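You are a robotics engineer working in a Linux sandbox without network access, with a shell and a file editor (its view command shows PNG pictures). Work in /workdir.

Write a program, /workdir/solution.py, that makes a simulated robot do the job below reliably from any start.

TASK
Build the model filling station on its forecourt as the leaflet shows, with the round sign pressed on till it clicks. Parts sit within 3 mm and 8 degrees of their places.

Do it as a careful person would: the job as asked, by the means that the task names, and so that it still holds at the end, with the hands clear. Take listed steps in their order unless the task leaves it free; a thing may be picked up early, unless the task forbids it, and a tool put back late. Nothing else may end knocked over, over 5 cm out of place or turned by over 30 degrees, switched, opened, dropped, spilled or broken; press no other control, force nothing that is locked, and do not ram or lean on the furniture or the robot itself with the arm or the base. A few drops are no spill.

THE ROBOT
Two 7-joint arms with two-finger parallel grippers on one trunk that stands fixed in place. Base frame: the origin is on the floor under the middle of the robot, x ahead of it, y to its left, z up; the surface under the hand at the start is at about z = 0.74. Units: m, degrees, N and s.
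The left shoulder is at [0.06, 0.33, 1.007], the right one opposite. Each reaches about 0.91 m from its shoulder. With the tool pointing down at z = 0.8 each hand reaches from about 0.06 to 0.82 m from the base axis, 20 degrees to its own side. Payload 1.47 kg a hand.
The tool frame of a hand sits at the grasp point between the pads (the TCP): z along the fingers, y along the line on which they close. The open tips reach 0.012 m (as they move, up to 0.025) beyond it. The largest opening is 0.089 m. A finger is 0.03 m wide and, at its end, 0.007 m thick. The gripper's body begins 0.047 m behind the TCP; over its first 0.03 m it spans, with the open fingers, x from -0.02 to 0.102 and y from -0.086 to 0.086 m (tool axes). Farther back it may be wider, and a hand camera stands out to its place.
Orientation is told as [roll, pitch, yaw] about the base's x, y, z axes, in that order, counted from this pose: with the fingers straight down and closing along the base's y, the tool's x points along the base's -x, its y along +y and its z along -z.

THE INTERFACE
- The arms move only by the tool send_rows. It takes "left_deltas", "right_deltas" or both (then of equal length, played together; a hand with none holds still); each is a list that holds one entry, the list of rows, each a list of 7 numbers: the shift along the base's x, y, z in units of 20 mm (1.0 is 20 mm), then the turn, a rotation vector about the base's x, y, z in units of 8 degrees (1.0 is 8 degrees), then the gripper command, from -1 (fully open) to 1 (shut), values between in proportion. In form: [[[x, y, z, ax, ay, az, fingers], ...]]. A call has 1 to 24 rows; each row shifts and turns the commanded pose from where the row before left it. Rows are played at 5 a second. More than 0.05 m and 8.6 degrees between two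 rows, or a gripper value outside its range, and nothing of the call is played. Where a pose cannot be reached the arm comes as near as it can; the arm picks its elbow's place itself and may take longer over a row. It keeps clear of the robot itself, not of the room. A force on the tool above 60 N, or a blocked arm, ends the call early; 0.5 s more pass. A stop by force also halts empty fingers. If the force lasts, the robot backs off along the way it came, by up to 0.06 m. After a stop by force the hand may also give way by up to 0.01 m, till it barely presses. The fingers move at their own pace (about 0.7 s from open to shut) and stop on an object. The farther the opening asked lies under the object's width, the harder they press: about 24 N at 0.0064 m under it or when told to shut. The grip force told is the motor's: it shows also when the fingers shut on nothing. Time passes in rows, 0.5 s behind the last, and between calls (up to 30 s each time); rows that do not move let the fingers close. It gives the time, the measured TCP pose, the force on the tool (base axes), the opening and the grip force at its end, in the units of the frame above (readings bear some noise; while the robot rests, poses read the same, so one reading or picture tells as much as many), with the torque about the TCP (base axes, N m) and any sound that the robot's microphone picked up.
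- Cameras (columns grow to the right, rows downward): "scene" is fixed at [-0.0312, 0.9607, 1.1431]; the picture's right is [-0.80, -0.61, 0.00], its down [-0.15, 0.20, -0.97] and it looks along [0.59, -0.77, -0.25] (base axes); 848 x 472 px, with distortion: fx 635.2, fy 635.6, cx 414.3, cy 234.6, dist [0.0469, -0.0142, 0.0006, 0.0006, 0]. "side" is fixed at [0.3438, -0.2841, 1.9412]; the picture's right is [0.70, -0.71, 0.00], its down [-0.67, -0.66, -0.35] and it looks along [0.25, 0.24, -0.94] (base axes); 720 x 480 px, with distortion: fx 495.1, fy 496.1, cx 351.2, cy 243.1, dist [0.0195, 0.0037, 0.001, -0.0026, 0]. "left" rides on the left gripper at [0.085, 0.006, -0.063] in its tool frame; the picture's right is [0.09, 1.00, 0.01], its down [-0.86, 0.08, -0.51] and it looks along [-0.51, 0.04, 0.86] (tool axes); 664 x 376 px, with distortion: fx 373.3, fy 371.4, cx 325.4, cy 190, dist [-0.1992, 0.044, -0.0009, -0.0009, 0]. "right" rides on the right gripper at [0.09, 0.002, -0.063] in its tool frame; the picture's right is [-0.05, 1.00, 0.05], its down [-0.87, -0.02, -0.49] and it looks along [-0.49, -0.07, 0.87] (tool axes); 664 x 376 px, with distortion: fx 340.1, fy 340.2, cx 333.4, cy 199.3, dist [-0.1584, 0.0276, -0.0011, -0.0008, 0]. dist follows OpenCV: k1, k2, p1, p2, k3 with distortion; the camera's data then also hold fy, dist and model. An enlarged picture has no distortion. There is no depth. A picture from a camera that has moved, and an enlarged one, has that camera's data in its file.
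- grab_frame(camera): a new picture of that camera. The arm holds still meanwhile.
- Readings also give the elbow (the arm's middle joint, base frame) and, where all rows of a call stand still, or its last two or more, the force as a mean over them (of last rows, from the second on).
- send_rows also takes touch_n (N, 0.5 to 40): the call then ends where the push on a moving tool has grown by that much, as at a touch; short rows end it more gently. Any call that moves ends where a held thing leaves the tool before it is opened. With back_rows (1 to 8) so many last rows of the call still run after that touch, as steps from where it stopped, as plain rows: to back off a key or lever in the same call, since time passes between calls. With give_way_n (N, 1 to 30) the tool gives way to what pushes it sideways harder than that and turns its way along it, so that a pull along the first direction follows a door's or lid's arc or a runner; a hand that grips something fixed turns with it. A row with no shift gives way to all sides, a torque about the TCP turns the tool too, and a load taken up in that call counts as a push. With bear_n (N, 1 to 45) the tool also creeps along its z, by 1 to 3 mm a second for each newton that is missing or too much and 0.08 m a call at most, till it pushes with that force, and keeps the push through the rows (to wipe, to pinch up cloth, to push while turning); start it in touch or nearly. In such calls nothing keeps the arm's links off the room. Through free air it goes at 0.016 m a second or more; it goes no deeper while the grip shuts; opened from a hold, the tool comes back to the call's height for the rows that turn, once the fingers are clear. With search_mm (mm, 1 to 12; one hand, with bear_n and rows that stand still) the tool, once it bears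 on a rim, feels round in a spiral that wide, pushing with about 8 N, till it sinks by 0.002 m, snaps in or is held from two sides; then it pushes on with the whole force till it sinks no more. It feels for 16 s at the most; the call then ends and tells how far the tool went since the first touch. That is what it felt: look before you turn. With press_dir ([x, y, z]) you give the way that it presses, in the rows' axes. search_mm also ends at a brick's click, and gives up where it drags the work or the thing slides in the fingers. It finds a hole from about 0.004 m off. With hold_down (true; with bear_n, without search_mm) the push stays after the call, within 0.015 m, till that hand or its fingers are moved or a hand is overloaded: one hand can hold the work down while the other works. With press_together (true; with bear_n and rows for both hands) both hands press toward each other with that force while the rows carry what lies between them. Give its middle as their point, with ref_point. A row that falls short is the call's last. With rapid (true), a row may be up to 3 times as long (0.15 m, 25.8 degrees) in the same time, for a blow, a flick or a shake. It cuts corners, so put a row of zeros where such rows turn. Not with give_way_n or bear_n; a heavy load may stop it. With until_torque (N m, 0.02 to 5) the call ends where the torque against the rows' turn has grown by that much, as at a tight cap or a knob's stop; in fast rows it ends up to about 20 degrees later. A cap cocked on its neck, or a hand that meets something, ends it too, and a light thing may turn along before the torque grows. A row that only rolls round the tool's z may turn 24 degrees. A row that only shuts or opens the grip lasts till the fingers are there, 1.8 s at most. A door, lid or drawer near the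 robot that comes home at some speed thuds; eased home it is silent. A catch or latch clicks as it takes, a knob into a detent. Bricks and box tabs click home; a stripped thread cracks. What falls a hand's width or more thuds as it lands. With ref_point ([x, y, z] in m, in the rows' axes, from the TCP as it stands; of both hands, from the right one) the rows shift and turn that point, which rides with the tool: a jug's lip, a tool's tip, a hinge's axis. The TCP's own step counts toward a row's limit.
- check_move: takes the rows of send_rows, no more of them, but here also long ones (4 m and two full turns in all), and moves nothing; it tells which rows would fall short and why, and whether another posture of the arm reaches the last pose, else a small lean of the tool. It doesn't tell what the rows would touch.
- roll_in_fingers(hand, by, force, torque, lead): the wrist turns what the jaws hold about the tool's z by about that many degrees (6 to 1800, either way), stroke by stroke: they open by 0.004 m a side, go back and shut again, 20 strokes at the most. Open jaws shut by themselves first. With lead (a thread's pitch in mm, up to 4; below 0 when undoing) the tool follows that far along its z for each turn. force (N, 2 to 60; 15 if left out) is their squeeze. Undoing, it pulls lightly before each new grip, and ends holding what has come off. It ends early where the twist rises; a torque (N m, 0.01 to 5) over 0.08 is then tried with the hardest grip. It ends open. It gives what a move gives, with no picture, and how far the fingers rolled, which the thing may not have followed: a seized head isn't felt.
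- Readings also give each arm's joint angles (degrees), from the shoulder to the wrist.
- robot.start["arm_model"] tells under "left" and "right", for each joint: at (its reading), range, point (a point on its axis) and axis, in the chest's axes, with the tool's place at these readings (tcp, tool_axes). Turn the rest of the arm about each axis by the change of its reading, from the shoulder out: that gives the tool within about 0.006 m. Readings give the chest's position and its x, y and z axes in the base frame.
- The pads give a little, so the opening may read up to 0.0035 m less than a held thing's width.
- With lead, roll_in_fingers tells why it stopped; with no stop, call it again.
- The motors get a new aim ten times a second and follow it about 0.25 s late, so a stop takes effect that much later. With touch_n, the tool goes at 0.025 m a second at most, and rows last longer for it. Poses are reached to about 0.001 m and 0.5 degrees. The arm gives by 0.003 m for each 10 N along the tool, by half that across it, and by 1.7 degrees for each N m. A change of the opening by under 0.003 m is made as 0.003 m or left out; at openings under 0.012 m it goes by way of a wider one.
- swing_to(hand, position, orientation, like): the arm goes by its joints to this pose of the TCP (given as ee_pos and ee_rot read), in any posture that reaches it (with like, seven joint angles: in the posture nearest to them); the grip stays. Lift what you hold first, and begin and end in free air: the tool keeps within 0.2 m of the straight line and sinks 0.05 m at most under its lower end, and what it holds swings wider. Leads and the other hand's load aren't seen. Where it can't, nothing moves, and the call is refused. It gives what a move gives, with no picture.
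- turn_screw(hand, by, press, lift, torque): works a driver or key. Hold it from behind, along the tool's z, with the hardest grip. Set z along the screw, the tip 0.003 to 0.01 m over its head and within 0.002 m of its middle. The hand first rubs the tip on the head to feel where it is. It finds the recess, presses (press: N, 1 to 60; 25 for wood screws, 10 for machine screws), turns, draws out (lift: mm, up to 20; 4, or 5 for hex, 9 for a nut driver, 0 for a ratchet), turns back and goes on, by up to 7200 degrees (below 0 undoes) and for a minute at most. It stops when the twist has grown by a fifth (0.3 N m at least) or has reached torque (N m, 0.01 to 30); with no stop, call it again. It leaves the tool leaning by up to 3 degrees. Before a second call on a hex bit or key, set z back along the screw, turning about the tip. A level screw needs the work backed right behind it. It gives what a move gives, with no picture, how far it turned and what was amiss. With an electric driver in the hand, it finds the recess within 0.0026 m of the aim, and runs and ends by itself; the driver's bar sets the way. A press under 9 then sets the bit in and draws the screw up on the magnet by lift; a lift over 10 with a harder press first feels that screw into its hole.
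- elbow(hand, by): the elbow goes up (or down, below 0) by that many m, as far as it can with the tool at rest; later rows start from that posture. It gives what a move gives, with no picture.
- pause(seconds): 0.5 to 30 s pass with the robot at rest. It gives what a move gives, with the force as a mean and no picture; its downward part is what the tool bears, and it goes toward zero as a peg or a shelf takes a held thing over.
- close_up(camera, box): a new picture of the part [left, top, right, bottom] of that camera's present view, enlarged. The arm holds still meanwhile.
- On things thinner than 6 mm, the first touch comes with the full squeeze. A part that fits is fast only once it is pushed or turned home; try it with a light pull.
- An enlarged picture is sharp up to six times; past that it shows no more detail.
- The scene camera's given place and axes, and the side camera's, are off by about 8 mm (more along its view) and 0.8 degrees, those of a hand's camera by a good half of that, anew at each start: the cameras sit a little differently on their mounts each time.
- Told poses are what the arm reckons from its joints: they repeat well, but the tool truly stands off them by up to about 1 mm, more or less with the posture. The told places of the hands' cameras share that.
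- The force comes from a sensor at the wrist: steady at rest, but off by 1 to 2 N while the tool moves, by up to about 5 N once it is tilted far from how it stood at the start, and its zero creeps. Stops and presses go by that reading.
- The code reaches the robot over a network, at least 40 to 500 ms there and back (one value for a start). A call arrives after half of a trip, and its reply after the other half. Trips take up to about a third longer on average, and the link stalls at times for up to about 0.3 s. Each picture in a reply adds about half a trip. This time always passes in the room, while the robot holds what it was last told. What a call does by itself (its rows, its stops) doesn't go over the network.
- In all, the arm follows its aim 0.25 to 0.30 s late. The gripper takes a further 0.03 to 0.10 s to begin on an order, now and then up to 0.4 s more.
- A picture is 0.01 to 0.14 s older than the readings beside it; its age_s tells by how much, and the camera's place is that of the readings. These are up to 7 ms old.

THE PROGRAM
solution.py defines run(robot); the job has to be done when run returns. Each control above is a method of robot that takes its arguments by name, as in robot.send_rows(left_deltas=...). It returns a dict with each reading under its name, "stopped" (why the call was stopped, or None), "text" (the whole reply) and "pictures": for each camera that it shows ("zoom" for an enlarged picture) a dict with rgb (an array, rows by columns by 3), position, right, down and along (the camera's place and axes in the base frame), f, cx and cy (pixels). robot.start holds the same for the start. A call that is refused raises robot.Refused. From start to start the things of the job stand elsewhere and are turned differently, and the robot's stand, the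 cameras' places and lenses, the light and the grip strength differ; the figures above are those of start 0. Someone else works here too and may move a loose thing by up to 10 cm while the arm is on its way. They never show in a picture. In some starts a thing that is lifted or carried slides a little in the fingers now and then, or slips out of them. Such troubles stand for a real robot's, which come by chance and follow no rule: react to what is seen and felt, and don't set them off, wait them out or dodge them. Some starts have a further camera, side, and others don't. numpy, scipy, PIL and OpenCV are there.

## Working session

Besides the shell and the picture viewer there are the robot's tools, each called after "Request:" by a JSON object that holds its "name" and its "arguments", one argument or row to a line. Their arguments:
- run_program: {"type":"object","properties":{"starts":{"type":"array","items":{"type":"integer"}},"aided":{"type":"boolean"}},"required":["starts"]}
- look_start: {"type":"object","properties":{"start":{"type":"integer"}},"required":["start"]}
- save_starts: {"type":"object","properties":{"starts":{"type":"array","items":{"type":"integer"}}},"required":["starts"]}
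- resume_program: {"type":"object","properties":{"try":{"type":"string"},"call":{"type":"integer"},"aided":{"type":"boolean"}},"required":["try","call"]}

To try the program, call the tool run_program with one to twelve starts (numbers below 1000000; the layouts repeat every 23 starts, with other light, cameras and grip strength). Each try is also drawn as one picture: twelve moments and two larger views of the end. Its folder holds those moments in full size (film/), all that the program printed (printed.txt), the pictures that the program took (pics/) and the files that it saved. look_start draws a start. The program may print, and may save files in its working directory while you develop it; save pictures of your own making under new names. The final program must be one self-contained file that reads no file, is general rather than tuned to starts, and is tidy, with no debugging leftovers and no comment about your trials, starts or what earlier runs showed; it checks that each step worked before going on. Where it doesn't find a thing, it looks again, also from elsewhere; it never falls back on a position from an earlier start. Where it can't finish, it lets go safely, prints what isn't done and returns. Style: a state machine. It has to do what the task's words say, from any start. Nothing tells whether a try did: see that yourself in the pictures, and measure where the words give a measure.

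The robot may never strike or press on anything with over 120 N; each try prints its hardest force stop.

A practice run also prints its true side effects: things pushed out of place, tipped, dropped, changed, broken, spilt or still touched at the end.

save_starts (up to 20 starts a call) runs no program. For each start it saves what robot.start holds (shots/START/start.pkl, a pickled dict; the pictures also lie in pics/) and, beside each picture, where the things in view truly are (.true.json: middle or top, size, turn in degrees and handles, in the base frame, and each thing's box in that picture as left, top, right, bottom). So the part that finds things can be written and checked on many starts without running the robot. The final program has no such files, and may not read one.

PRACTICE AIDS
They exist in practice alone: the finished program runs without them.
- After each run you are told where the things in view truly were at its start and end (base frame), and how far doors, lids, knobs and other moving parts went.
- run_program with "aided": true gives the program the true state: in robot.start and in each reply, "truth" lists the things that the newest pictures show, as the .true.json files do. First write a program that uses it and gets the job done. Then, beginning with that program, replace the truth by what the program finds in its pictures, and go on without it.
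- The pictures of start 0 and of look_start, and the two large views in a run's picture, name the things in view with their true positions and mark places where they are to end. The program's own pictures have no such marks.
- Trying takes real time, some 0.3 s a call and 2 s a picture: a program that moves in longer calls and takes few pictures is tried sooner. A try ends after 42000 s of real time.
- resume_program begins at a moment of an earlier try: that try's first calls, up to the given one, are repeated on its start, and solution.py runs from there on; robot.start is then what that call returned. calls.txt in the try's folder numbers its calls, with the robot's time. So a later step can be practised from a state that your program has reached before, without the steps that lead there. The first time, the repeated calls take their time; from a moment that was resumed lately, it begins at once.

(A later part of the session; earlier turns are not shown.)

```bash
cd /workdir && ls && wc -l src/*.py && cat dev/build.py
```

```text
dev
pics
runs
shots
solution.py
src
start0
tmp
   159 src/a_geometry.py
   339 src/b_shapes.py
   286 src/c_vision.py
   304 src/d_arm.py
   254 src/e_scene.py
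   240 src/f_plan.py
   499 src/g_job.py
  2081 total
"""build.py [final] [stop=expr] [resume=path]"""
import sys,glob,re
src=''.join(open(f).read() for f in sorted(glob.glob('/workdir/src/*.py')))
o=dict(a.split('=',1) if '=' in a else (a,1) for a in sys.argv[1:])
if 'final' not in o:
    g=open('/workdir/src/g_job.py').read()
    states=[n for n in re.findall(r'    def (\w+)\(self\):',g) if re.search(r'self\.%s\b(?!\()'%n,g) and '@property\n    def %s('%n not in g]
    src+=f"\nSTATES={states}\nRESUME={o.get('resume')!r}\nSTOP=lambda s,name:{o.get('stop','False')}\n"+open('/workdir/dev/hook.py').read()
    if 'extra' in o: src+=open(o['extra']).read()
open('/workdir/solution.py','w').write(src); compile(src,'s','exec'); print(len(src.splitlines()),'lines')
```

```bash
cd /workdir && cat src/g_job.py
```

```text
# ---------------------------------------------------------------------------- the job

MOST_SETBACKS = 20
MOST_TRIES = 9  # at one step of the leaflet
DOWNWARD = [0, 0, -1]
# How far from its known place the working hand's camera, and the other one, may show the station.
DRIFTS = (1.2, 1.2, 0.4, 0.01, 0.01, 0.3), (2, 2, 1.5, 0.15, 0.15, 0.6)


class Builder:
    """The state machine: each state does one step of the job and returns the next state."""

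    def __init__(self, robot):
        self.robot = robot
        self.arms = [Arm(robot, "left"), Arm(robot, "right")]
        self.scene = self.planner = self.plan = None
        self.doubted = np.full(3, np.inf)  # where a part last seemed to have been moved from
        self.station_doubted = False  # whether it has been sought anew while this part is held
        self.overview, self.close_views = [], []  # kept till the first survey is done
        self.setbacks, self.misses, self.presses, self.tries = 0, 0, 0, dict.fromkeys(STEPS, 0)

    def run(self):
        state = self.unfold
        while state:
            try:
                state = state()
            except Exception as trouble:
                print(f"{state.__name__}: {trouble}")
                self.setbacks += 1
                fallbacks = {self.give_up: self.finish, self.finish: None}
                state = fallbacks.get(state, self.recover if self.setbacks <= MOST_SETBACKS else self.give_up)
        undone = [step.shape.name for step in STEPS if not self.scene or step not in self.scene.built]
        undone += ["click of the sign"] * (not self.clicked)
        print("Not done: " + ", ".join(undone) if undone else "The filling station is built.")

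    @property
    def clicked(self):
        return any(arm.heard_click for arm in self.arms)

    # ---- moving and looking

    def other(self, arm):
        return self.arms[arm is self.arms[0]]

    @property
    def seeing(self):
        return [arm for arm in self.arms if not arm.dazzled]

    def nearest(self, point):
        return min(self.seeing, key=lambda arm: norm(arm.shoulder - point))

    def surroundings(self, arm):
        if self.scene is None:
            return np.concatenate([[box((200, 2000), 2000, (0, TABLE_HEIGHT + 275))], self.other(arm).boxes])
        return np.concatenate([self.scene.obstacles(), self.scene.clutter, self.scene.floor, self.other(arm).boxes])

    def travel(self, arm, goal):
        arm.drive(arm.route(goal, arm.riding, self.surroundings(arm), peril=self.scene.peril if len(arm.load) else None))

    def park(self, arm):
        if max(apart(arm.tool, arm.home)) > 10:
            self.travel(arm, arm.home)

    def look(self, arm, points, count, distances, earlier=(), spread=45, twist=0.0, enlarged=False):
        """Up to so many views of the points from different sides."""
        other, views = self.other(arm), []
        withdrawn = pose(rotate(other.tool, origin(HOVER))) @ other.boxes
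        obstacles = np.concatenate([self.surroundings(arm), grown(other.boxes, 30), grown(withdrawn, 15)])
        blockers = np.concatenate([self.scene.obstacles(), other.boxes])
        blockers = blockers[[not inside(points.mean(0)[None], piece[None])[0] for piece in blockers]]
        for _ in range(0 if arm.dazzled else count):
            cameras = [*earlier, *(view.camera for view in views)]
            route = viewpoint_route(arm, points, distances, obstacles, self.scene.crowded, blockers, cameras, spread, twist)
            if route is not None:
                arm.drive(route)
                views += arm.views(points, enlarged)
        return views

    def look_alone(self, arm, points, count, distances, **options):
        self.park(self.other(arm))
        views = self.look(arm, points, count, distances, **options)
        if len(views) < 2:
            raise Trouble("there is no place to look from")
        return views

    def look_over_station(self, arm=None):
        """Views of the station, by which it is placed anew and rid of the parts that are not in their places."""
        scene = self.scene
        points = carry(scene.station.place, lattice([-110, 0, 120], [-70, 0, 70], [110]))
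        views = self.look_alone(arm or self.nearest(points.mean(0)), points - 70 * Z, 4, (300, 350, 400), spread=60)
        scene.relocate(views)
        scene.audit(views)
        return views

    # ---- getting to know the scene

    def unfold(self):
        for arm in self.arms:
            arm.move(pose(Z * max(0, origin(arm.home)[2] - origin(arm.tool)[2])) @ arm.tool)
        for arm in self.arms:
            arm.unfold()
        return self.orient

    def look_down(self, arm, at, roll, across=0):
        """Adds a view from this point high over the arm's side of the table, turned so far toward the other side."""
        side = np.sign(arm.shoulder[1])
        shift, tilt = min(self.setbacks, 1) * RANDOM.uniform([(-70, -30, 0), (-6, -10, 0)], [(0, 30, 0), (6, 6, 0)])
        camera = pose(at * np.array([1, side, 1]) + shift, tilt - 8 * Y - across * side * X) @ spin(Z, roll) @ spin(X, 180)
        self.park(self.other(arm))
        self.travel(arm, camera @ inv(arm.mount))
        self.overview += arm.views(carry(camera, (at[2] - TABLE_HEIGHT) * Z))

    def orient(self):
        """Finds the forecourt, its board and the leaflet from high above."""
        self.overview = []
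        for arm in self.seeing:
            self.look_down(arm, (530, 220, 1280), 90 * np.sign(arm.shoulder[1]) - 90)
            self.look_down(arm, (600, 130, 1260), -90)
        brightest = max(self.overview, key=lambda view: view.glare)
        brightest.arm.dazzled = brightest.glare > 0.25 and len(self.seeing) == 2
        if len(self.seeing) == 1:
            self.overview = [view for view in self.overview if not view.arm.dazzled]
            self.look_down(*self.seeing, (480, -40, 1260), -90, 25)
        self.scene = Scene(self.overview)
        return self.calibrate

    def agree(self, views):
        """Corrects both cameras by these views, and both arms so that they put the forecourt in one place."""
        station = self.scene.station
        views = [view for view in views if sightings(station.shape, station.place, [view], NO_BOXES)]
        places = [calibrated(arm, station, [view for view in views if view.arm is arm]) for arm in self.seeing]
        station.place = levelled(stepped(places[0], step_between(places[0], places[-1]) / 2))
        for arm, place in zip(self.seeing, places):
            shift = (origin(station.place) - origin(place)).clip(-1.2, 1.2)
            arm.offset, arm.tool = arm.offset + shift, pose(shift) @ arm.tool

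    def calibrate(self):
        """Works out from views of the forecourt how each hand's camera truly sits, and its white."""
        top = carry(self.scene.station.place, lattice([-140, 0, 140], [-85, 85], [6]))
        self.close_views = [view for arm in self.seeing[::-1]
                            for view in self.look_alone(arm, top, 5, (260, 320, 380), spread=55, twist=80)]
        self.agree(self.close_views)
        self.scene.set_around(self.overview + self.close_views)
        self.planner = Planner(self.arms, self.scene)
        return self.survey

    def survey(self):
        """Looks over the whole board and the table in front of it."""
        scene, views = self.scene, []
        spots = [(-265, 100), (-265, -120), (265, 100), (265, -120)]
        if self.setbacks:
            views = self.look_over_station()
            spots = spots + RANDOM.uniform(-60, 60, (4, 2))
        patches = [carry(scene.station.place, lattice([x - 60, x, x + 60], [y - 60, y, y + 60], [20])) for x, y in spots]
        for points in sorted(patches, key=lambda points: self.nearest(points.mean(0)).side):
            views += self.look_alone(self.nearest(points.mean(0)), points, 3, (260, 320, 380))
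        if self.overview:
            self.agree(self.close_views + views)
            scene.set_around(self.overview + views)
        scene.review(views)
        for alike in KINDS:
            scene.recheck(alike, views)
        if self.setbacks and scene.missing():
            scene.review(views, scene.missing())
        if self.overview:
            scene.map_clutter(views, self.overview + self.close_views)
            self.overview, self.close_views = [], []
        return self.choose

    # ---- one step of the leaflet

    def choose(self):
        """Has a close look at the next part and its neighbours, and plans how to take it."""
        scene = self.scene
        step = next((step for step in STEPS if step not in scene.built), None)
        if any(done.clicks for done in scene.built) and not self.clicked and self.presses < 2:
            return self.press
        if step is None:
            return self.inspect
        self.tries[step] += 1
        if self.tries[step] > MOST_TRIES:
            return self.give_up
        for looked in (False, True):
            things = [thing for thing in scene.loose if thing.shape is step.shape]
            if not things:
                raise Trouble(f"the {step.shape.name} is not to be seen")
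            if not looked:
                points = carry(things[0].place, step.shape.spots[:30, 0] + step.shape.spots[:30, 1])
                scene.review(self.look_alone(self.nearest(things[0].middle), points, 3, (210, 260, 320, 400)), [step.shape])
        scene.attempts += [replace(thing) for thing in things]
        self.plan = self.planner.plan(step)
        return self.approach

    def approach(self):
        """Brings the open hand over the part, and makes sure that it is still there."""
        arm, thing = self.plan.arm, self.plan.thing
        self.park(self.other(arm))
        arm.grip(opened(self.plan.width))
        self.travel(arm, self.plan.take @ HOVER)
        views, others = arm.views(thing.middle[None]), self.scene.obstacles(thing)
        if sightings(thing.shape, thing.place, views, others):
            score, place = locate(thing.shape, thing.place, views, (2, 2, 0.3, 0.2, 0.2, 2), others)
            distance, angle = apart(place, thing.place)
            if score > 0.45 * thing.score and distance < 4 and angle < 7:
                thing.place = place
            elif norm(thing.middle - self.doubted) > 3:
                self.doubted = thing.middle
                return self.choose
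        return self.take

    def take(self):
        plan, arm, thing = self.plan, self.plan.arm, self.plan.thing
        arm.move(plan.take @ HOVER)
        if not arm.move(plan.take, 4, touch_n=4) and apart(arm.tool, plan.take)[0] > 2.5:
            raise Trouble(f"the hand met something on its way to the {thing.shape.name}")
        arm.settle(plan.take, 0.7)
        arm.grip(0)
        if not -4 < arm.width - plan.width < 8:
            raise Trouble(f"the {thing.shape.name} is not between the fingers")
        self.scene.loose.remove(thing)
        self.scene.attempts.clear()
        self.hold(plan.held)
        self.misses, self.station_doubted = 0, False
        if plan.step.clicks and norm(self.offset()) < 15:
            return self.straighten
        if plan.step.clicks:
            self.presses, self.arms[0].heard_click, self.arms[1].heard_click = 0, False, False
        if not arm.move(LIFT @ arm.tool, 4):
            raise Trouble(arm.stopped)
        return self.bring

    def straighten(self):
        """Moves the sign sideways till the pole under it stands upright."""
        self.steer(0, self.offset()[2], touch_n=4)
        return self.let_go

    def hold(self, grasp):
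        """Notes how the part sits in the fingers, if it is still there."""
        plan = self.plan
        plan.arm.load = NO_BOXES
        if plan.arm.width < 3.5:
            raise Trouble(f"the {plan.thing.shape.name} has slipped out")
        plan.grasp, plan.width = grasp, plan.arm.width
        plan.arm.load = inv(grasp) @ plan.thing.shape.solids

    @property
    def carried(self):
        """The pose of the held part."""
        return self.plan.arm.tool @ inv(self.plan.grasp)

    def offset(self):
        """Where the leading corner of the held part is, counted from where it belongs."""
        step = self.plan.step
        return carry(inv(self.scene.goal(step)) @ self.carried, step.corner)[0] - step.corner

    def tool_at(self, outward, height, lean=1.0):
        """Where the tool is with the held part on its way into its seat."""
        step = self.plan.step
        return self.scene.goal(step) @ step.entering(outward, height, lean) @ self.plan.grasp

    def bring(self):
        self.park(self.other(self.plan.arm))
        self.travel(self.plan.arm, self.tool_at(10, self.plan.step.depth + WAITING))
        return self.aim

    def look_at_load(self, seat):
        """One or two views of the held part and of the station under it, from its own hand and from the free one."""
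        step, helper, views = self.plan.step, self.other(self.plan.arm), self.plan.arm.views(seat[None])
        points = carry(self.carried, step.shape.spots[:40, 0] + step.shape.spots[:40, 1])
        if step in STEPS:
            around = (origin(step.goal) + lattice([-90, 0, 90], [-70, 0, 70], [0])).clip((-150, -95, 6), (150, 95, 6))
            points = np.concatenate([points, carry(self.scene.station.place, around)])
        views += self.look(helper, points, 2 - len(views), (280, 350, 430), [view.camera for view in views], 70, enlarged=True)
        if not views:
            raise Trouble("there is no place to look from")
        return views

    @property
    def foreground(self):
        """What may hide the station."""
        return np.concatenate([self.plan.arm.boxes, boxes_of(self.scene.loose)])

    def register(self, views):
        """Makes the views agree on the station, as the first of them places it; tells whether they show it."""
        station = self.scene.station
        found = [locate(station.shape, station.place, [view], DRIFTS[view.arm is not self.plan.arm], self.foreground)
                 for view in views]
        if found[0][0] > RECOGNISED:
            station.place = levelled(found[0][1])
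        for view, (score, seen) in zip(views[1:], found[1:]):
            if score > RECOGNISED:
                view.told = station.place @ inv(seen) @ view.told
        return max(score for score, _ in found) > SURE

    def find_in_hand(self, views):
        """Where the views show the held part, even if it has slid or turned in the fingers or is back to front."""
        plan, arm, shape = self.plan, self.plan.arm, self.plan.thing.shape
        others = np.concatenate([self.scene.obstacles(), arm.tool @ arm.hand(arm.width + 2)])
        pads, play = arm.tool @ pose((fingertip(arm.width) - 8) * Z), shape.play + abs(plan.lean) / 2
        across = 2 if arm.dazzled else 0.5  # another hand's camera shows the pads less exactly where they are told to be

        def fit(slide, turn, guess=self.carried):
            slack = (slide, across, slide, play, 1.5 * slide, play)
            score, place = locate(shape, varied(guess, np.r_[0, 0, 0, turn * Y], pads), views, slack, others, pads)
            return score * (1 - 0.02 * slide - 0.002 * abs(turn)), place

        found = [fit(1.5, 0), fit(7, 0)]
        if len(shape.twins) == 1:
            found.append(fit(7, 0, self.carried @ spin(Z, 180)))
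        if max(score for score, _ in found) < SURE:
            found += [fit(7, turn) for turn in range(-75, 76, 15)]
        score, place = max(found, key=lambda pair: pair[0])
        if score < GLIMPSED:
            raise Trouble(f"the {shape.name} is not to be seen in the hand")
        return shape, place, (1, 0.6 * across, 1, play, 1, play), others, pads

    def aim(self):
        """Measures how the part sits in the fingers and where its seat is."""
        plan, arm, scene = self.plan, self.plan.arm, self.scene
        self.hold(plan.grasp)
        seat = origin(scene.goal(plan.step))
        views = self.look_at_load(seat)
        if plan.step not in STEPS:
            place, = reconcile([self.find_in_hand(views)], views)
        elif self.register(views) or self.station_doubted:
            below = scene.station.shape, scene.station.place, DRIFTS[0], self.foreground, pose(seat)
            station, place = reconcile([below, self.find_in_hand(views)], views)
            scene.station.place = levelled(station)
        else:
            return self.find_station
        self.hold(inv(place) @ arm.tool)
        distance, angle = apart(place, self.tool_at(10, plan.step.depth + WAITING) @ inv(plan.grasp))
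        if distance < 7 and angle < 4:
            return self.lean_in if any(plan.step.lead) else self.lower
        if not self.planner.puts(plan, arm.tool):
            self.plan = self.planner.aside(plan)
        return self.bring

    def find_station(self):
        """Has the free hand look whether the station has been moved."""
        self.station_doubted = True
        self.look_over_station(self.other(self.plan.arm))
        return self.bring

    def steer(self, outward, height, **options):
        """Brings the held part to this point of its way in, as exactly as the joints allow."""
        arm, tool = self.plan.arm, self.tool_at(outward, height)
        if arm.move(tool, 1.5, 1.5, **options):
            arm.settle(tool, 0.45, carry(inv(self.plan.grasp), self.plan.step.corner))

    def sink(self, height, force, stride=1.0):
        """Lowers the held part to this height over its place, or till it bears with this force."""
        arm = self.plan.arm
        if self.offset()[2] > height:
            arm.move(pose((height - self.offset()[2]) * Z) @ arm.tool, stride, touch_n=force)
        self.hold(self.plan.grasp)

    def lean_in(self):
        """Dips one corner into the socket, slides it home and stands the part up."""
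        arm, step = self.plan.arm, self.plan.step
        arm.move(self.tool_at(6, step.depth + 2.5), 4, 2)
        self.steer(-1.4 - 0.5 * self.misses, step.depth + 2.5, touch_n=2.5)
        self.sink(step.depth - 3, 2, 0.7)
        for beyond, sunk in ((0.8, 4.5), (1.6, 3.5), (2.4, 3)):
            slide = rotate(self.scene.goal(step), (beyond * step.side - self.offset()) * [1, 1, 0])
            arm.follow(pose(np.outer(np.minimum(np.arange(1, 14) / 10, 1), slide)) @ arm.tool,
                       bear_n=3, give_way_n=2, press_dir=DOWNWARD)
            if self.offset()[2] < step.depth - sunk:
                across = rotate(self.scene.goal(step), self.offset().clip(-1, 1) * np.abs(step.side))
                arm.move(pose(across) @ self.tool_at(0, self.offset()[2] + 0.5, lean=0), swing=1.5)
                return self.seat
        return self.missed

    def lower(self):
        self.steer(0, self.plan.step.depth + 3, touch_n=4)
        return self.seat

    def seat(self):
        """Presses the part down, giving way to the sides, till it is at the bottom of its seat."""
        arm, step = self.plan.arm, self.plan.step
        self.sink(-3 if step.depth else -12, 3.5)
        if self.offset()[2] > 1.3 and step.depth:
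            arm.follow(np.tile(arm.tool, (8, 1, 1)), bear_n=7, give_way_n=1.5, press_dir=DOWNWARD)
        if self.offset()[2] > step.proud and step.depth:
            return self.missed
        return self.let_go

    def missed(self):
        """Draws the part out again."""
        arm, step = self.plan.arm, self.plan.step
        arm.move(pose(Z * (step.depth + WAITING - self.offset()[2])) @ arm.tool, 3)
        arm.move(self.tool_at(10, step.depth + WAITING), 4, 2)
        return self.retry

    def retry(self):
        """Aims anew, or sets the held part aside to take it with another grasp."""
        self.misses += 1
        if self.misses >= 3:
            self.misses, self.plan = 0, self.planner.aside(self.plan)
        return self.aim if norm(self.offset()) < 100 else self.bring

    def let_go(self):
        arm, thing = self.plan.arm, self.plan.thing
        arm.grip(opened(self.plan.width))
        arm.load = NO_BOXES
        arm.move(arm.tool @ HOVER, 5)
        if self.plan.step in STEPS:
            return self.check
        thing.place = self.scene.goal(self.plan.step)
        self.scene.loose.insert(0, thing)
        return self.choose

    def check(self):
        """Makes sure that the part stands in its place."""
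        arm, step, scene, helper = self.plan.arm, self.plan.step, self.scene, self.other(self.plan.arm)
        views = arm.views(origin(scene.goal(step))[None])
        if max(apart(helper.tool, helper.home)) > 10:
            views += helper.views(corners(grown(scene.goal(step) @ step.shape.solids, 45)), enlarged=bool(views))
        placed = views and self.register(views) and scene.examine(step, views, arm.boxes)[0]
        scene.set_built(scene.built + [step])
        return self.choose if placed else self.inspect

    def press(self):
        """Presses on the top of the sign with shut fingers, ever harder, till it clicks."""
        step = next(step for step in STEPS if step.clicks)
        top = carry(self.scene.goal(step), step.shape.corners[:, 2].max() * Z)[0]
        arm, tool = self.planner.pressing(top)
        self.park(self.other(arm))
        arm.grip(0)
        self.travel(arm, tool)
        arm.settle(tool, 0.6)
        arm.move(pose(-18 * Z) @ arm.tool, 1.5, touch_n=3)
        if origin(tool)[2] - origin(arm.tool)[2] > 16:
            raise Trouble("the sign is not on its pole")

        def bear(force):
            back = (origin(tool) - origin(arm.tool)) * [1, 1, 0]  # the arm bends aside under the load
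            arm.follow(pose(np.linspace(0, back, 9)[1:]) @ arm.tool, bear_n=force, press_dir=DOWNWARD)

        self.presses += 1
        for force in (6, 10, 14, 18, 23, 28, 34, 40, 45):
            bear(force)
            if self.clicked:
                break
        for force in np.linspace(force, 1, force // 8 + 2)[1:]:
            bear(float(force))
        arm.move(pose(25 * Z) @ arm.tool, 4)
        if not self.clicked:
            raise Trouble("the sign does not click")
        return self.choose

    def inspect(self):
        """Looks whether the parts that were built in are still in their places."""
        self.look_over_station()
        return self.finish if len(self.scene.built) == len(STEPS) else self.choose

    def finish(self):
        for arm in self.arms:
            self.withdraw(arm)

    # ---- when something goes wrong

    def withdraw(self, arm):
        """Opens the fingers and goes home, backing out first if the hand is hemmed in."""
        if arm.command == 1:
            arm.grip(opened(arm.width))
        for back in (arm.tool @ HOVER, pose(60 * Z) @ arm.tool @ HOVER):
            if not arm.route(arm.home, arm.riding, self.surroundings(arm)):
                arm.move(back, 5, touch_n=8)
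        self.park(arm)

    def recover(self):
        """Gets the hands clear and looks at everything anew; a part that is still held is measured again."""
        if self.planner is None:
            self.scene = None
            return self.orient
        if self.plan and len(self.plan.arm.load):
            self.plan.arm.grip(0)
            if self.plan.arm.width > 3.5:
                return self.retry
            self.plan.arm.load = NO_BOXES
        for arm in sorted(self.arms, key=lambda arm: -origin(arm.tool)[2]):
            self.withdraw(arm)
        return self.survey

    def give_up(self):
        """Sets down what is still held."""
        if self.plan and len(self.plan.arm.load):
            with contextlib.suppress(Trouble, self.robot.Refused):
                self.plan = self.planner.aside(self.plan)
                self.bring()
            self.plan.arm.move(pose(-300 * Z) @ self.plan.arm.tool, 3, touch_n=3.5)
        return self.finish


def run(robot):
    Builder(robot).run()
```

```bash
cd /workdir && cat src/d_arm.py
```

```text
# ---------------------------------------------------------------------------- the arms

DOWN = spin(Y, 180)
WIDE_OPEN = 89.0
EASY_POSTURE = np.array([0.0, 15, 0, 85, 0, 70, 0])
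ROOM = 16.0  # kept to everything while an arm swings
STAGE = np.array([55.0, 55, 55, 55, 55, 55, 110])  # how far each joint may go in one swing


def fingertip(width):
    """How far the fingertips reach beyond the TCP at this opening."""
    return np.sqrt(55.0 ** 2 - (width / 2 - 9) ** 2) - 30


def finger_boxes(width):
    """Pad, backing, pivot and outer links of both fingers, in the tool frame."""
    pieces = [(15, (0, 7), (-40, 0)), (8, (7, 14), (-40, -9)), (15.5, (0, 18), (-55, -40)),
              (10, (16, 34), (-70, -49)), (9, (30, 54 - width / 8), (-86, -60))]
    return np.array([box(x, side * (width / 2 + np.array(out)), fingertip(width) + np.array(back))
                     for side in (-1, 1) for x, out, back in pieces])


class Arm:
    """One arm with its gripper and camera: its kinematics, its readings and its calls."""

    def __init__(self, robot, side):
        self.robot, self.side = robot, side
        start = robot.start
        model = start["arm_model"][side]
        chest = frame(start["chest position"], start["chest axes"])
        self.pivots = carry(chest, 1000 * np.array(model["point"]))
        self.axes = unit(rotate(chest, np.array(model["axis"])))
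        self.model_joints = np.array(model["at"])
        self.model_tool = chest @ frame(model["tcp"], model["tool_axes"])
        self.limits = np.array(model["range"]) + [7, -7]
        self.limits[0] = -80, 80  # ahead of the trunk
        self.limits[3, 0], self.limits[5, 0] = 32, 15  # short of a straight elbow or wrist
        self.shoulder = self.pivots[0]
        self.home = pose([330, 1.3 * self.shoulder[1], 1150]) @ spin(X, 180)
        self.command, self.heard_click = -1.0, False
        self.load = NO_BOXES  # what it holds, in the tool frame
        self.offset = 0 * Z  # from its told positions to those on which both arms agree
        self.read(start)
        self.optics = start["pictures"][side]
        self.told_mount = inv(self.tool) @ camera_pose(self.optics)
        self.correction = BASE  # from the camera's told pose to its true one
        self.gains = None  # for its white balance, once that is known
        self.dazzled = False  # whether its pictures are too overexposed to be of use
        self.shell = np.array([
            box((-23, 31), 51, (-80, -45)), box((-33, 36), 50, (-125, -80)), box(38, 38, (-160, -125)),
            box(46, 46, (-285, -160)), box((-57, -33), 17, (-119, -80)),
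            self.told_mount @ box(16, 16, (-32, 0)),
            pose([58, 0, -105], -35 * Y) @ box(30, 9, 6)])
        forearm = unit(self.pivots[4] - self.pivots[3]) @ self.axes[4] * self.axes[4]
        self.links = [(2, self.link(self.pivots[1], self.pivots[2], 68)),
                      (3, self.link(self.pivots[3], self.pivots[4] - 250 * unit(forearm), 75)),
                      (4, self.link(self.pivots[4] - 250 * unit(forearm), self.pivots[4], 58))]

    @staticmethod
    def link(a, b, radius):
        along = unit(b - a)
        return (pose((a + b) / 2, unit(np.cross(Z, along)) * np.degrees(np.arccos(along[2])))
                @ box(radius, radius, norm(b - a) / 2 + 0.8 * radius))

    @property
    def mount(self):
        return self.told_mount @ self.correction

    def read(self, reply):
        attitude = Rotation.from_euler("xyz", reply[self.side + "_ee_rot"], degrees=True)
        self.tool = pose(1000 * np.array(reply[self.side + "_ee_pos"]) + self.offset,
                         attitude.as_rotvec(degrees=True)) @ DOWN
        self.joints = np.array(reply[self.side + "_joint angles"])
        self.force = np.array(reply[self.side + "_force"])
        self.width = 1000 * reply[self.side + "_grip_width"]
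        self.stopped = reply["stopped"]
        self.heard_click |= bool(re.search(r"heard:.*(click|snap)", reply["text"]))

    def chain(self, joints):
        """How far each link (n, 7, 4, 4) has moved from where the model has it."""
        turns = pose(self.pivots, (joints - self.model_joints)[..., None] * self.axes) @ pose(-self.pivots)
        return np.stack(list(itertools.accumulate(np.swapaxes(turns, 0, 1), np.matmul)), axis=1)

    def forward(self, joints):
        return self.chain(joints)[:, -1] @ self.model_tool

    def solve(self, tools, near=EASY_POSTURE):
        """Joint angles with the elbow up for tool poses (n, 4, 4), and whether they reach them.

        The last joint stays within half a turn of the given posture, and the limits make room for it.
        """
        wrist = origin(tools) - 250 * tools[:, :3, 2] - self.shoulder
        low, high = np.minimum(self.limits[:, 0], near - 3), np.maximum(self.limits[:, 1], near + 3)
        joints = np.tile(EASY_POSTURE, (len(tools), 1))
        joints[:, 0] = np.degrees(np.arctan2(wrist[:, 1], wrist[:, 0])) * np.sign(self.axes[0, 2])
        weight = np.array([1, 1, 1, 5, 5, 5.0])
        miss = np.full(len(tools), np.inf)
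        for _ in range(25):
            busy = np.nonzero(miss > 0.3)[0]
            if not len(busy):
                break
            links = self.chain(joints[busy])
            reached = links[:, -1] @ self.model_tool
            error = step_between(reached, tools[busy]) * weight
            miss[busy] = norm(error, axis=1)
            axes = rotate(links, self.axes[:, None])[:, :, 0]
            levers = origin(reached)[:, None] - carry(links, self.pivots[:, None])[:, :, 0]
            slopes = np.concatenate([np.radians(np.cross(axes, levers)), axes], axis=2) * weight
            slopes[:, 2] = 0
            normal = np.swapaxes(slopes, 1, 2) @ slopes + 0.02 * np.eye(6)
            change = (slopes @ np.linalg.solve(normal, error[..., None]))[..., 0]
            moved = joints[busy] + np.clip(change, [-25] * 6 + [-180], [25] * 6 + [180])
            joints[busy, :6] = moved.clip(low, high)[:, :6]
            joints[busy, 6] = (moved[:, 6] - near[6] + 180) % 360 - 180 + near[6]
        most_roll = np.where(joints[:, 5] > 105, 135, self.limits[6, 1]).clip(abs(near[6]) + 3)  # else the camera meets the forearm
        return joints, (miss < 1) & (np.abs(joints[:, 6]) < most_roll)

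    def hand(self, width):
        return np.concatenate([finger_boxes(width), self.shell])

    def body(self, tools, joints, riding):
        """Boxes (n, k, 4, 4) of the arm's links and of what rides on the tool."""
        links = self.chain(joints)
        arm = np.stack([links[:, index] @ piece for index, piece in self.links], axis=1)
        return np.concatenate([tools[:, None] @ riding, arm], axis=1)

    @property
    def riding(self):
        return np.concatenate([self.hand(self.width), self.load])

    @property
    def boxes(self):
        return self.body(self.tool[None], self.joints[None], self.riding)[0]

    def follow(self, tools, **options):
        """Sends the tool through the poses; tells whether it went without a stop."""
        tools = np.concatenate([self.tool[None], tools])
        steps = step_between(tools[:-1], tools[1:]) / [20, 20, 20, 8, 8, 8]
        rows = np.c_[steps, np.full(len(steps), self.command)]
        for batch in np.array_split(rows, -(-len(rows) // 24)):
            self.read(self.robot.send_rows(**{self.side + "_deltas": [batch.tolist()]}, **options))
            if self.stopped:
                return False
        return True

    def move(self, tool, stride=25.0, swing=7.0, **options):
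        return self.follow(line(self.tool, tool, stride, swing), **options)

    def settle(self, goal, within, point=(0, 0, 0)):
        """Shifts the tool till this point of it is where the goal has it, in spite of sticking joints."""
        for _ in range(4):
            error = (carry(goal, point) - carry(self.tool, point))[0]
            if norm(error) > within:
                self.move(pose(0.8 * error) @ self.tool)

    def grip(self, width):
        self.command = float(np.clip(1 - 2 * width / WIDE_OPEN, -1, 1))
        self.follow(self.tool[None])

    def swing(self, goal):
        """Goes to these joint angles along a straight line in joint space, in short stages."""
        stages = int(np.abs((goal - self.joints) / STAGE).max()) + 1
        for joints in np.linspace(self.joints, goal, stages + 1)[1:]:
            tool = self.forward(joints[None])[0]
            attitude = Rotation.from_matrix((tool @ DOWN)[:3, :3]).as_euler("xyz", degrees=True)
            self.read(self.robot.swing_to(hand=self.side, position=(origin(tool) / 1000).tolist(),
                                          orientation=attitude.tolist(), like=joints.tolist()))
            if self.stopped:
                raise Trouble(self.stopped)

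    def unfold(self):
        """Goes home, into the elbow-up posture that all plans assume."""
        goal = self.solve(self.home[None])[0][0]
        for _ in range(4):
            if np.abs(goal - self.joints).max() > 12:
                try:
                    self.swing(goal)
                except self.robot.Refused:
                    self.move(self.tool @ spin(Z, -np.clip(self.joints[6], -60, 60)))

    def drive(self, route):
        if route is None:
            raise Trouble(f"the {self.side} hand has no free way")
        out, across, back = route
        if len(out) > 1 and not self.follow(out):
            raise Trouble(self.stopped)
        for joints in across:
            try:
                self.swing(joints)
            except self.robot.Refused:
                self.follow(self.path(np.array([self.joints, joints]), 28)[0])
        if len(back) > 1 and not self.follow(back, touch_n=6):
            raise Trouble(self.stopped)
        self.settle(back[-1], 4)
        if max(apart(self.tool, back[-1])) > 5:
            raise Trouble(f"the {self.side} hand fell short")

    def passes(self, tools, riding, obstacles):
        """Whether the tool can go through these neighbouring poses without touching anything."""
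        joints, reached = self.solve(tools)
        return (reached.all() and np.ptp(joints[:, 6]) < 90
                and clearance(self.body(tools, joints, riding), obstacles, 5.0).min() > 1.2)

    def path(self, stops, stride):
        """Tool poses and joint angles along straight lines in joint space through the stops."""
        joints = [stops[:1]]
        for a, b in zip(stops, stops[1:]):
            tools = self.forward(np.linspace(a, b, 9))
            distance, angle = apart(tools[:-1], tools[1:])
            count = int(8 * max(distance.max() / stride, angle.max() / 7)) + 1
            joints.append(np.linspace(a, b, count + 1)[1:])
        joints = np.concatenate(joints)
        return self.forward(joints), joints

    def beeline(self, a, b):
        """Stops between two postures that keep the tool near the straight line."""
        tools = self.forward(np.linspace(a, b, int(np.abs((b - a) / STAGE).max() * 2) + 2))
        tools[:, :3, 3] = np.linspace(origin(tools[0]), origin(tools[-1]), len(tools))
        stops, reached = self.solve(tools)
        return list(stops[1:-1][reached[1:-1]])

    def route(self, goal, riding, obstacles, start=None, peril=None):
        """A way to the goal clear of the obstacles, or None: poses out, joint angles across, poses in.

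        Given the peril of losing a load at any place, it seeks a way with little of it.
        """
        ends = np.array([self.tool if start is None else start, goal])
        first = self.solve(ends[:1], self.joints if start is None else EASY_POSTURE)[0][0]
        (last,), (reached,) = self.solve(ends[1:])
        gaps = clearance(self.body(ends, np.array([first, last]), riding), obstacles)

        def free(stops, easing):
            """Whether the way has room; with easing, it may be as tight as the ends are, near them."""
            tools, joints = self.path(stops, 14)
            distances = norm(origin(tools)[:, None] - origin(ends), axis=-1)
            needed = (gaps - 0.3 * np.abs(gaps) - 0.5 + 0.05 * distances).min(1).clip(max=ROOM) if easing else ROOM
            return (clearance(self.body(tools, joints, riding), obstacles, ROOM + 1) > needed).all()

        def escapes(joints, courses):
            for course in courses:
                stops = [joints]
                for stop in course:
                    if not free([stops[-1], stop], True):
                        break
                    stops = stops + [stop]
                    if free([stop], False):
                        yield stops

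        def ways_out(end, joints, gap):
            """Ways into free air: straight ones, or else bent ones, or with the whole arm raised."""
            def course(shifts):
                stops, fine = self.solve(pose(shifts) @ end, joints)
                return stops[np.logical_and.accumulate(fine)]

            inward, aside, back = unit((self.shoulder - origin(end)) * [1, 1, 0]), end[:3, 1], -end[:3, 2]
            directions = [Z, back, Z + 0.5 * inward, 0.7 * (back + aside), 0.7 * (back - aside)]
            straight = [np.outer([35, 80, 140, 220], direction) for direction in directions]
            bent = [sidestep + np.outer([0, 50, 110, 180], direction) for direction in directions[:3]
                    for sidestep in (25 * (back + aside), 25 * (back - aside), 70 * back)]
            raised = joints - np.outer([4, 9, 16], np.eye(7)[1])
            ways = list(escapes(joints, map(course, straight))) or list(escapes(joints, map(course, bent)))
            return [[joints]] * bool(gap > ROOM) + ways + list(escapes(joints, [raised]))

        def perils(stops):
            return peril(origin(self.forward(np.array(stops)))) if peril else np.ones(len(stops))

        def first_free(crossing):
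            for out, back in pairs:
                across = [out[-1], *crossing(out[-1], back[-1]), back[-1]]
                if free(across, False):
                    return [(out, across, back[::-1])]
            return []

        if not reached:
            return None
        pairs = itertools.product(ways_out(ends[0], first, gaps[0]), ways_out(goal, last, gaps[1]))
        pairs = sorted(pairs, key=lambda pair: perils(pair[0] + pair[1]).sum())
        ways = first_free(lambda *_: []) + (first_free(self.beeline) if peril else [])
        home = self.solve(self.home[None])[0]
        ways = ways or first_free(lambda *_: home)
        if not ways:
            return None
        out, across, back = min(ways, key=lambda way: np.mean(perils(self.path(way[1], 40)[1]) ** 3))
        return self.path(out, 14)[0], across[1:], self.path(back, 14)[0]

    def views(self, points, enlarged=False):
        """A view without distortion of these points, enlarged to them or as wide as it goes; none if dazzled."""
        if self.dazzled:
            return []
        height, width = self.optics["rgb"].shape[:2]
        low, high = np.zeros(2), np.array([width, height], float)
        seen = carry(inv(self.tool @ self.told_mount), points)
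        if enlarged:
            rays = np.clip(seen / np.maximum(seen[:, 2:], 10), [-1.3, -0.9, 1], [1.3, 0.9, 1])
            lens = np.array([[self.optics["f"], 0, self.optics["cx"]],
                             [0, self.optics.get("fy", self.optics["f"]), self.optics["cy"]], Z])
            pixels = cv2.projectPoints(rays, 0 * Z, 0 * Z, lens, self.optics.get("dist"))[0][:, 0]
            half = np.clip(np.ptp(pixels, axis=0) / 2 + 8, 45, high / 2)
            middle = np.clip((pixels.min(0) + pixels.max(0)) / 2, half, high - half)
            low, high = middle - half, middle + half
        reply = self.robot.close_up(camera=self.side, box=[int(edge) for edge in (*low, *high)])
        return [View(reply["pictures"]["zoom"], self, norm(seen.mean(0)))]
```

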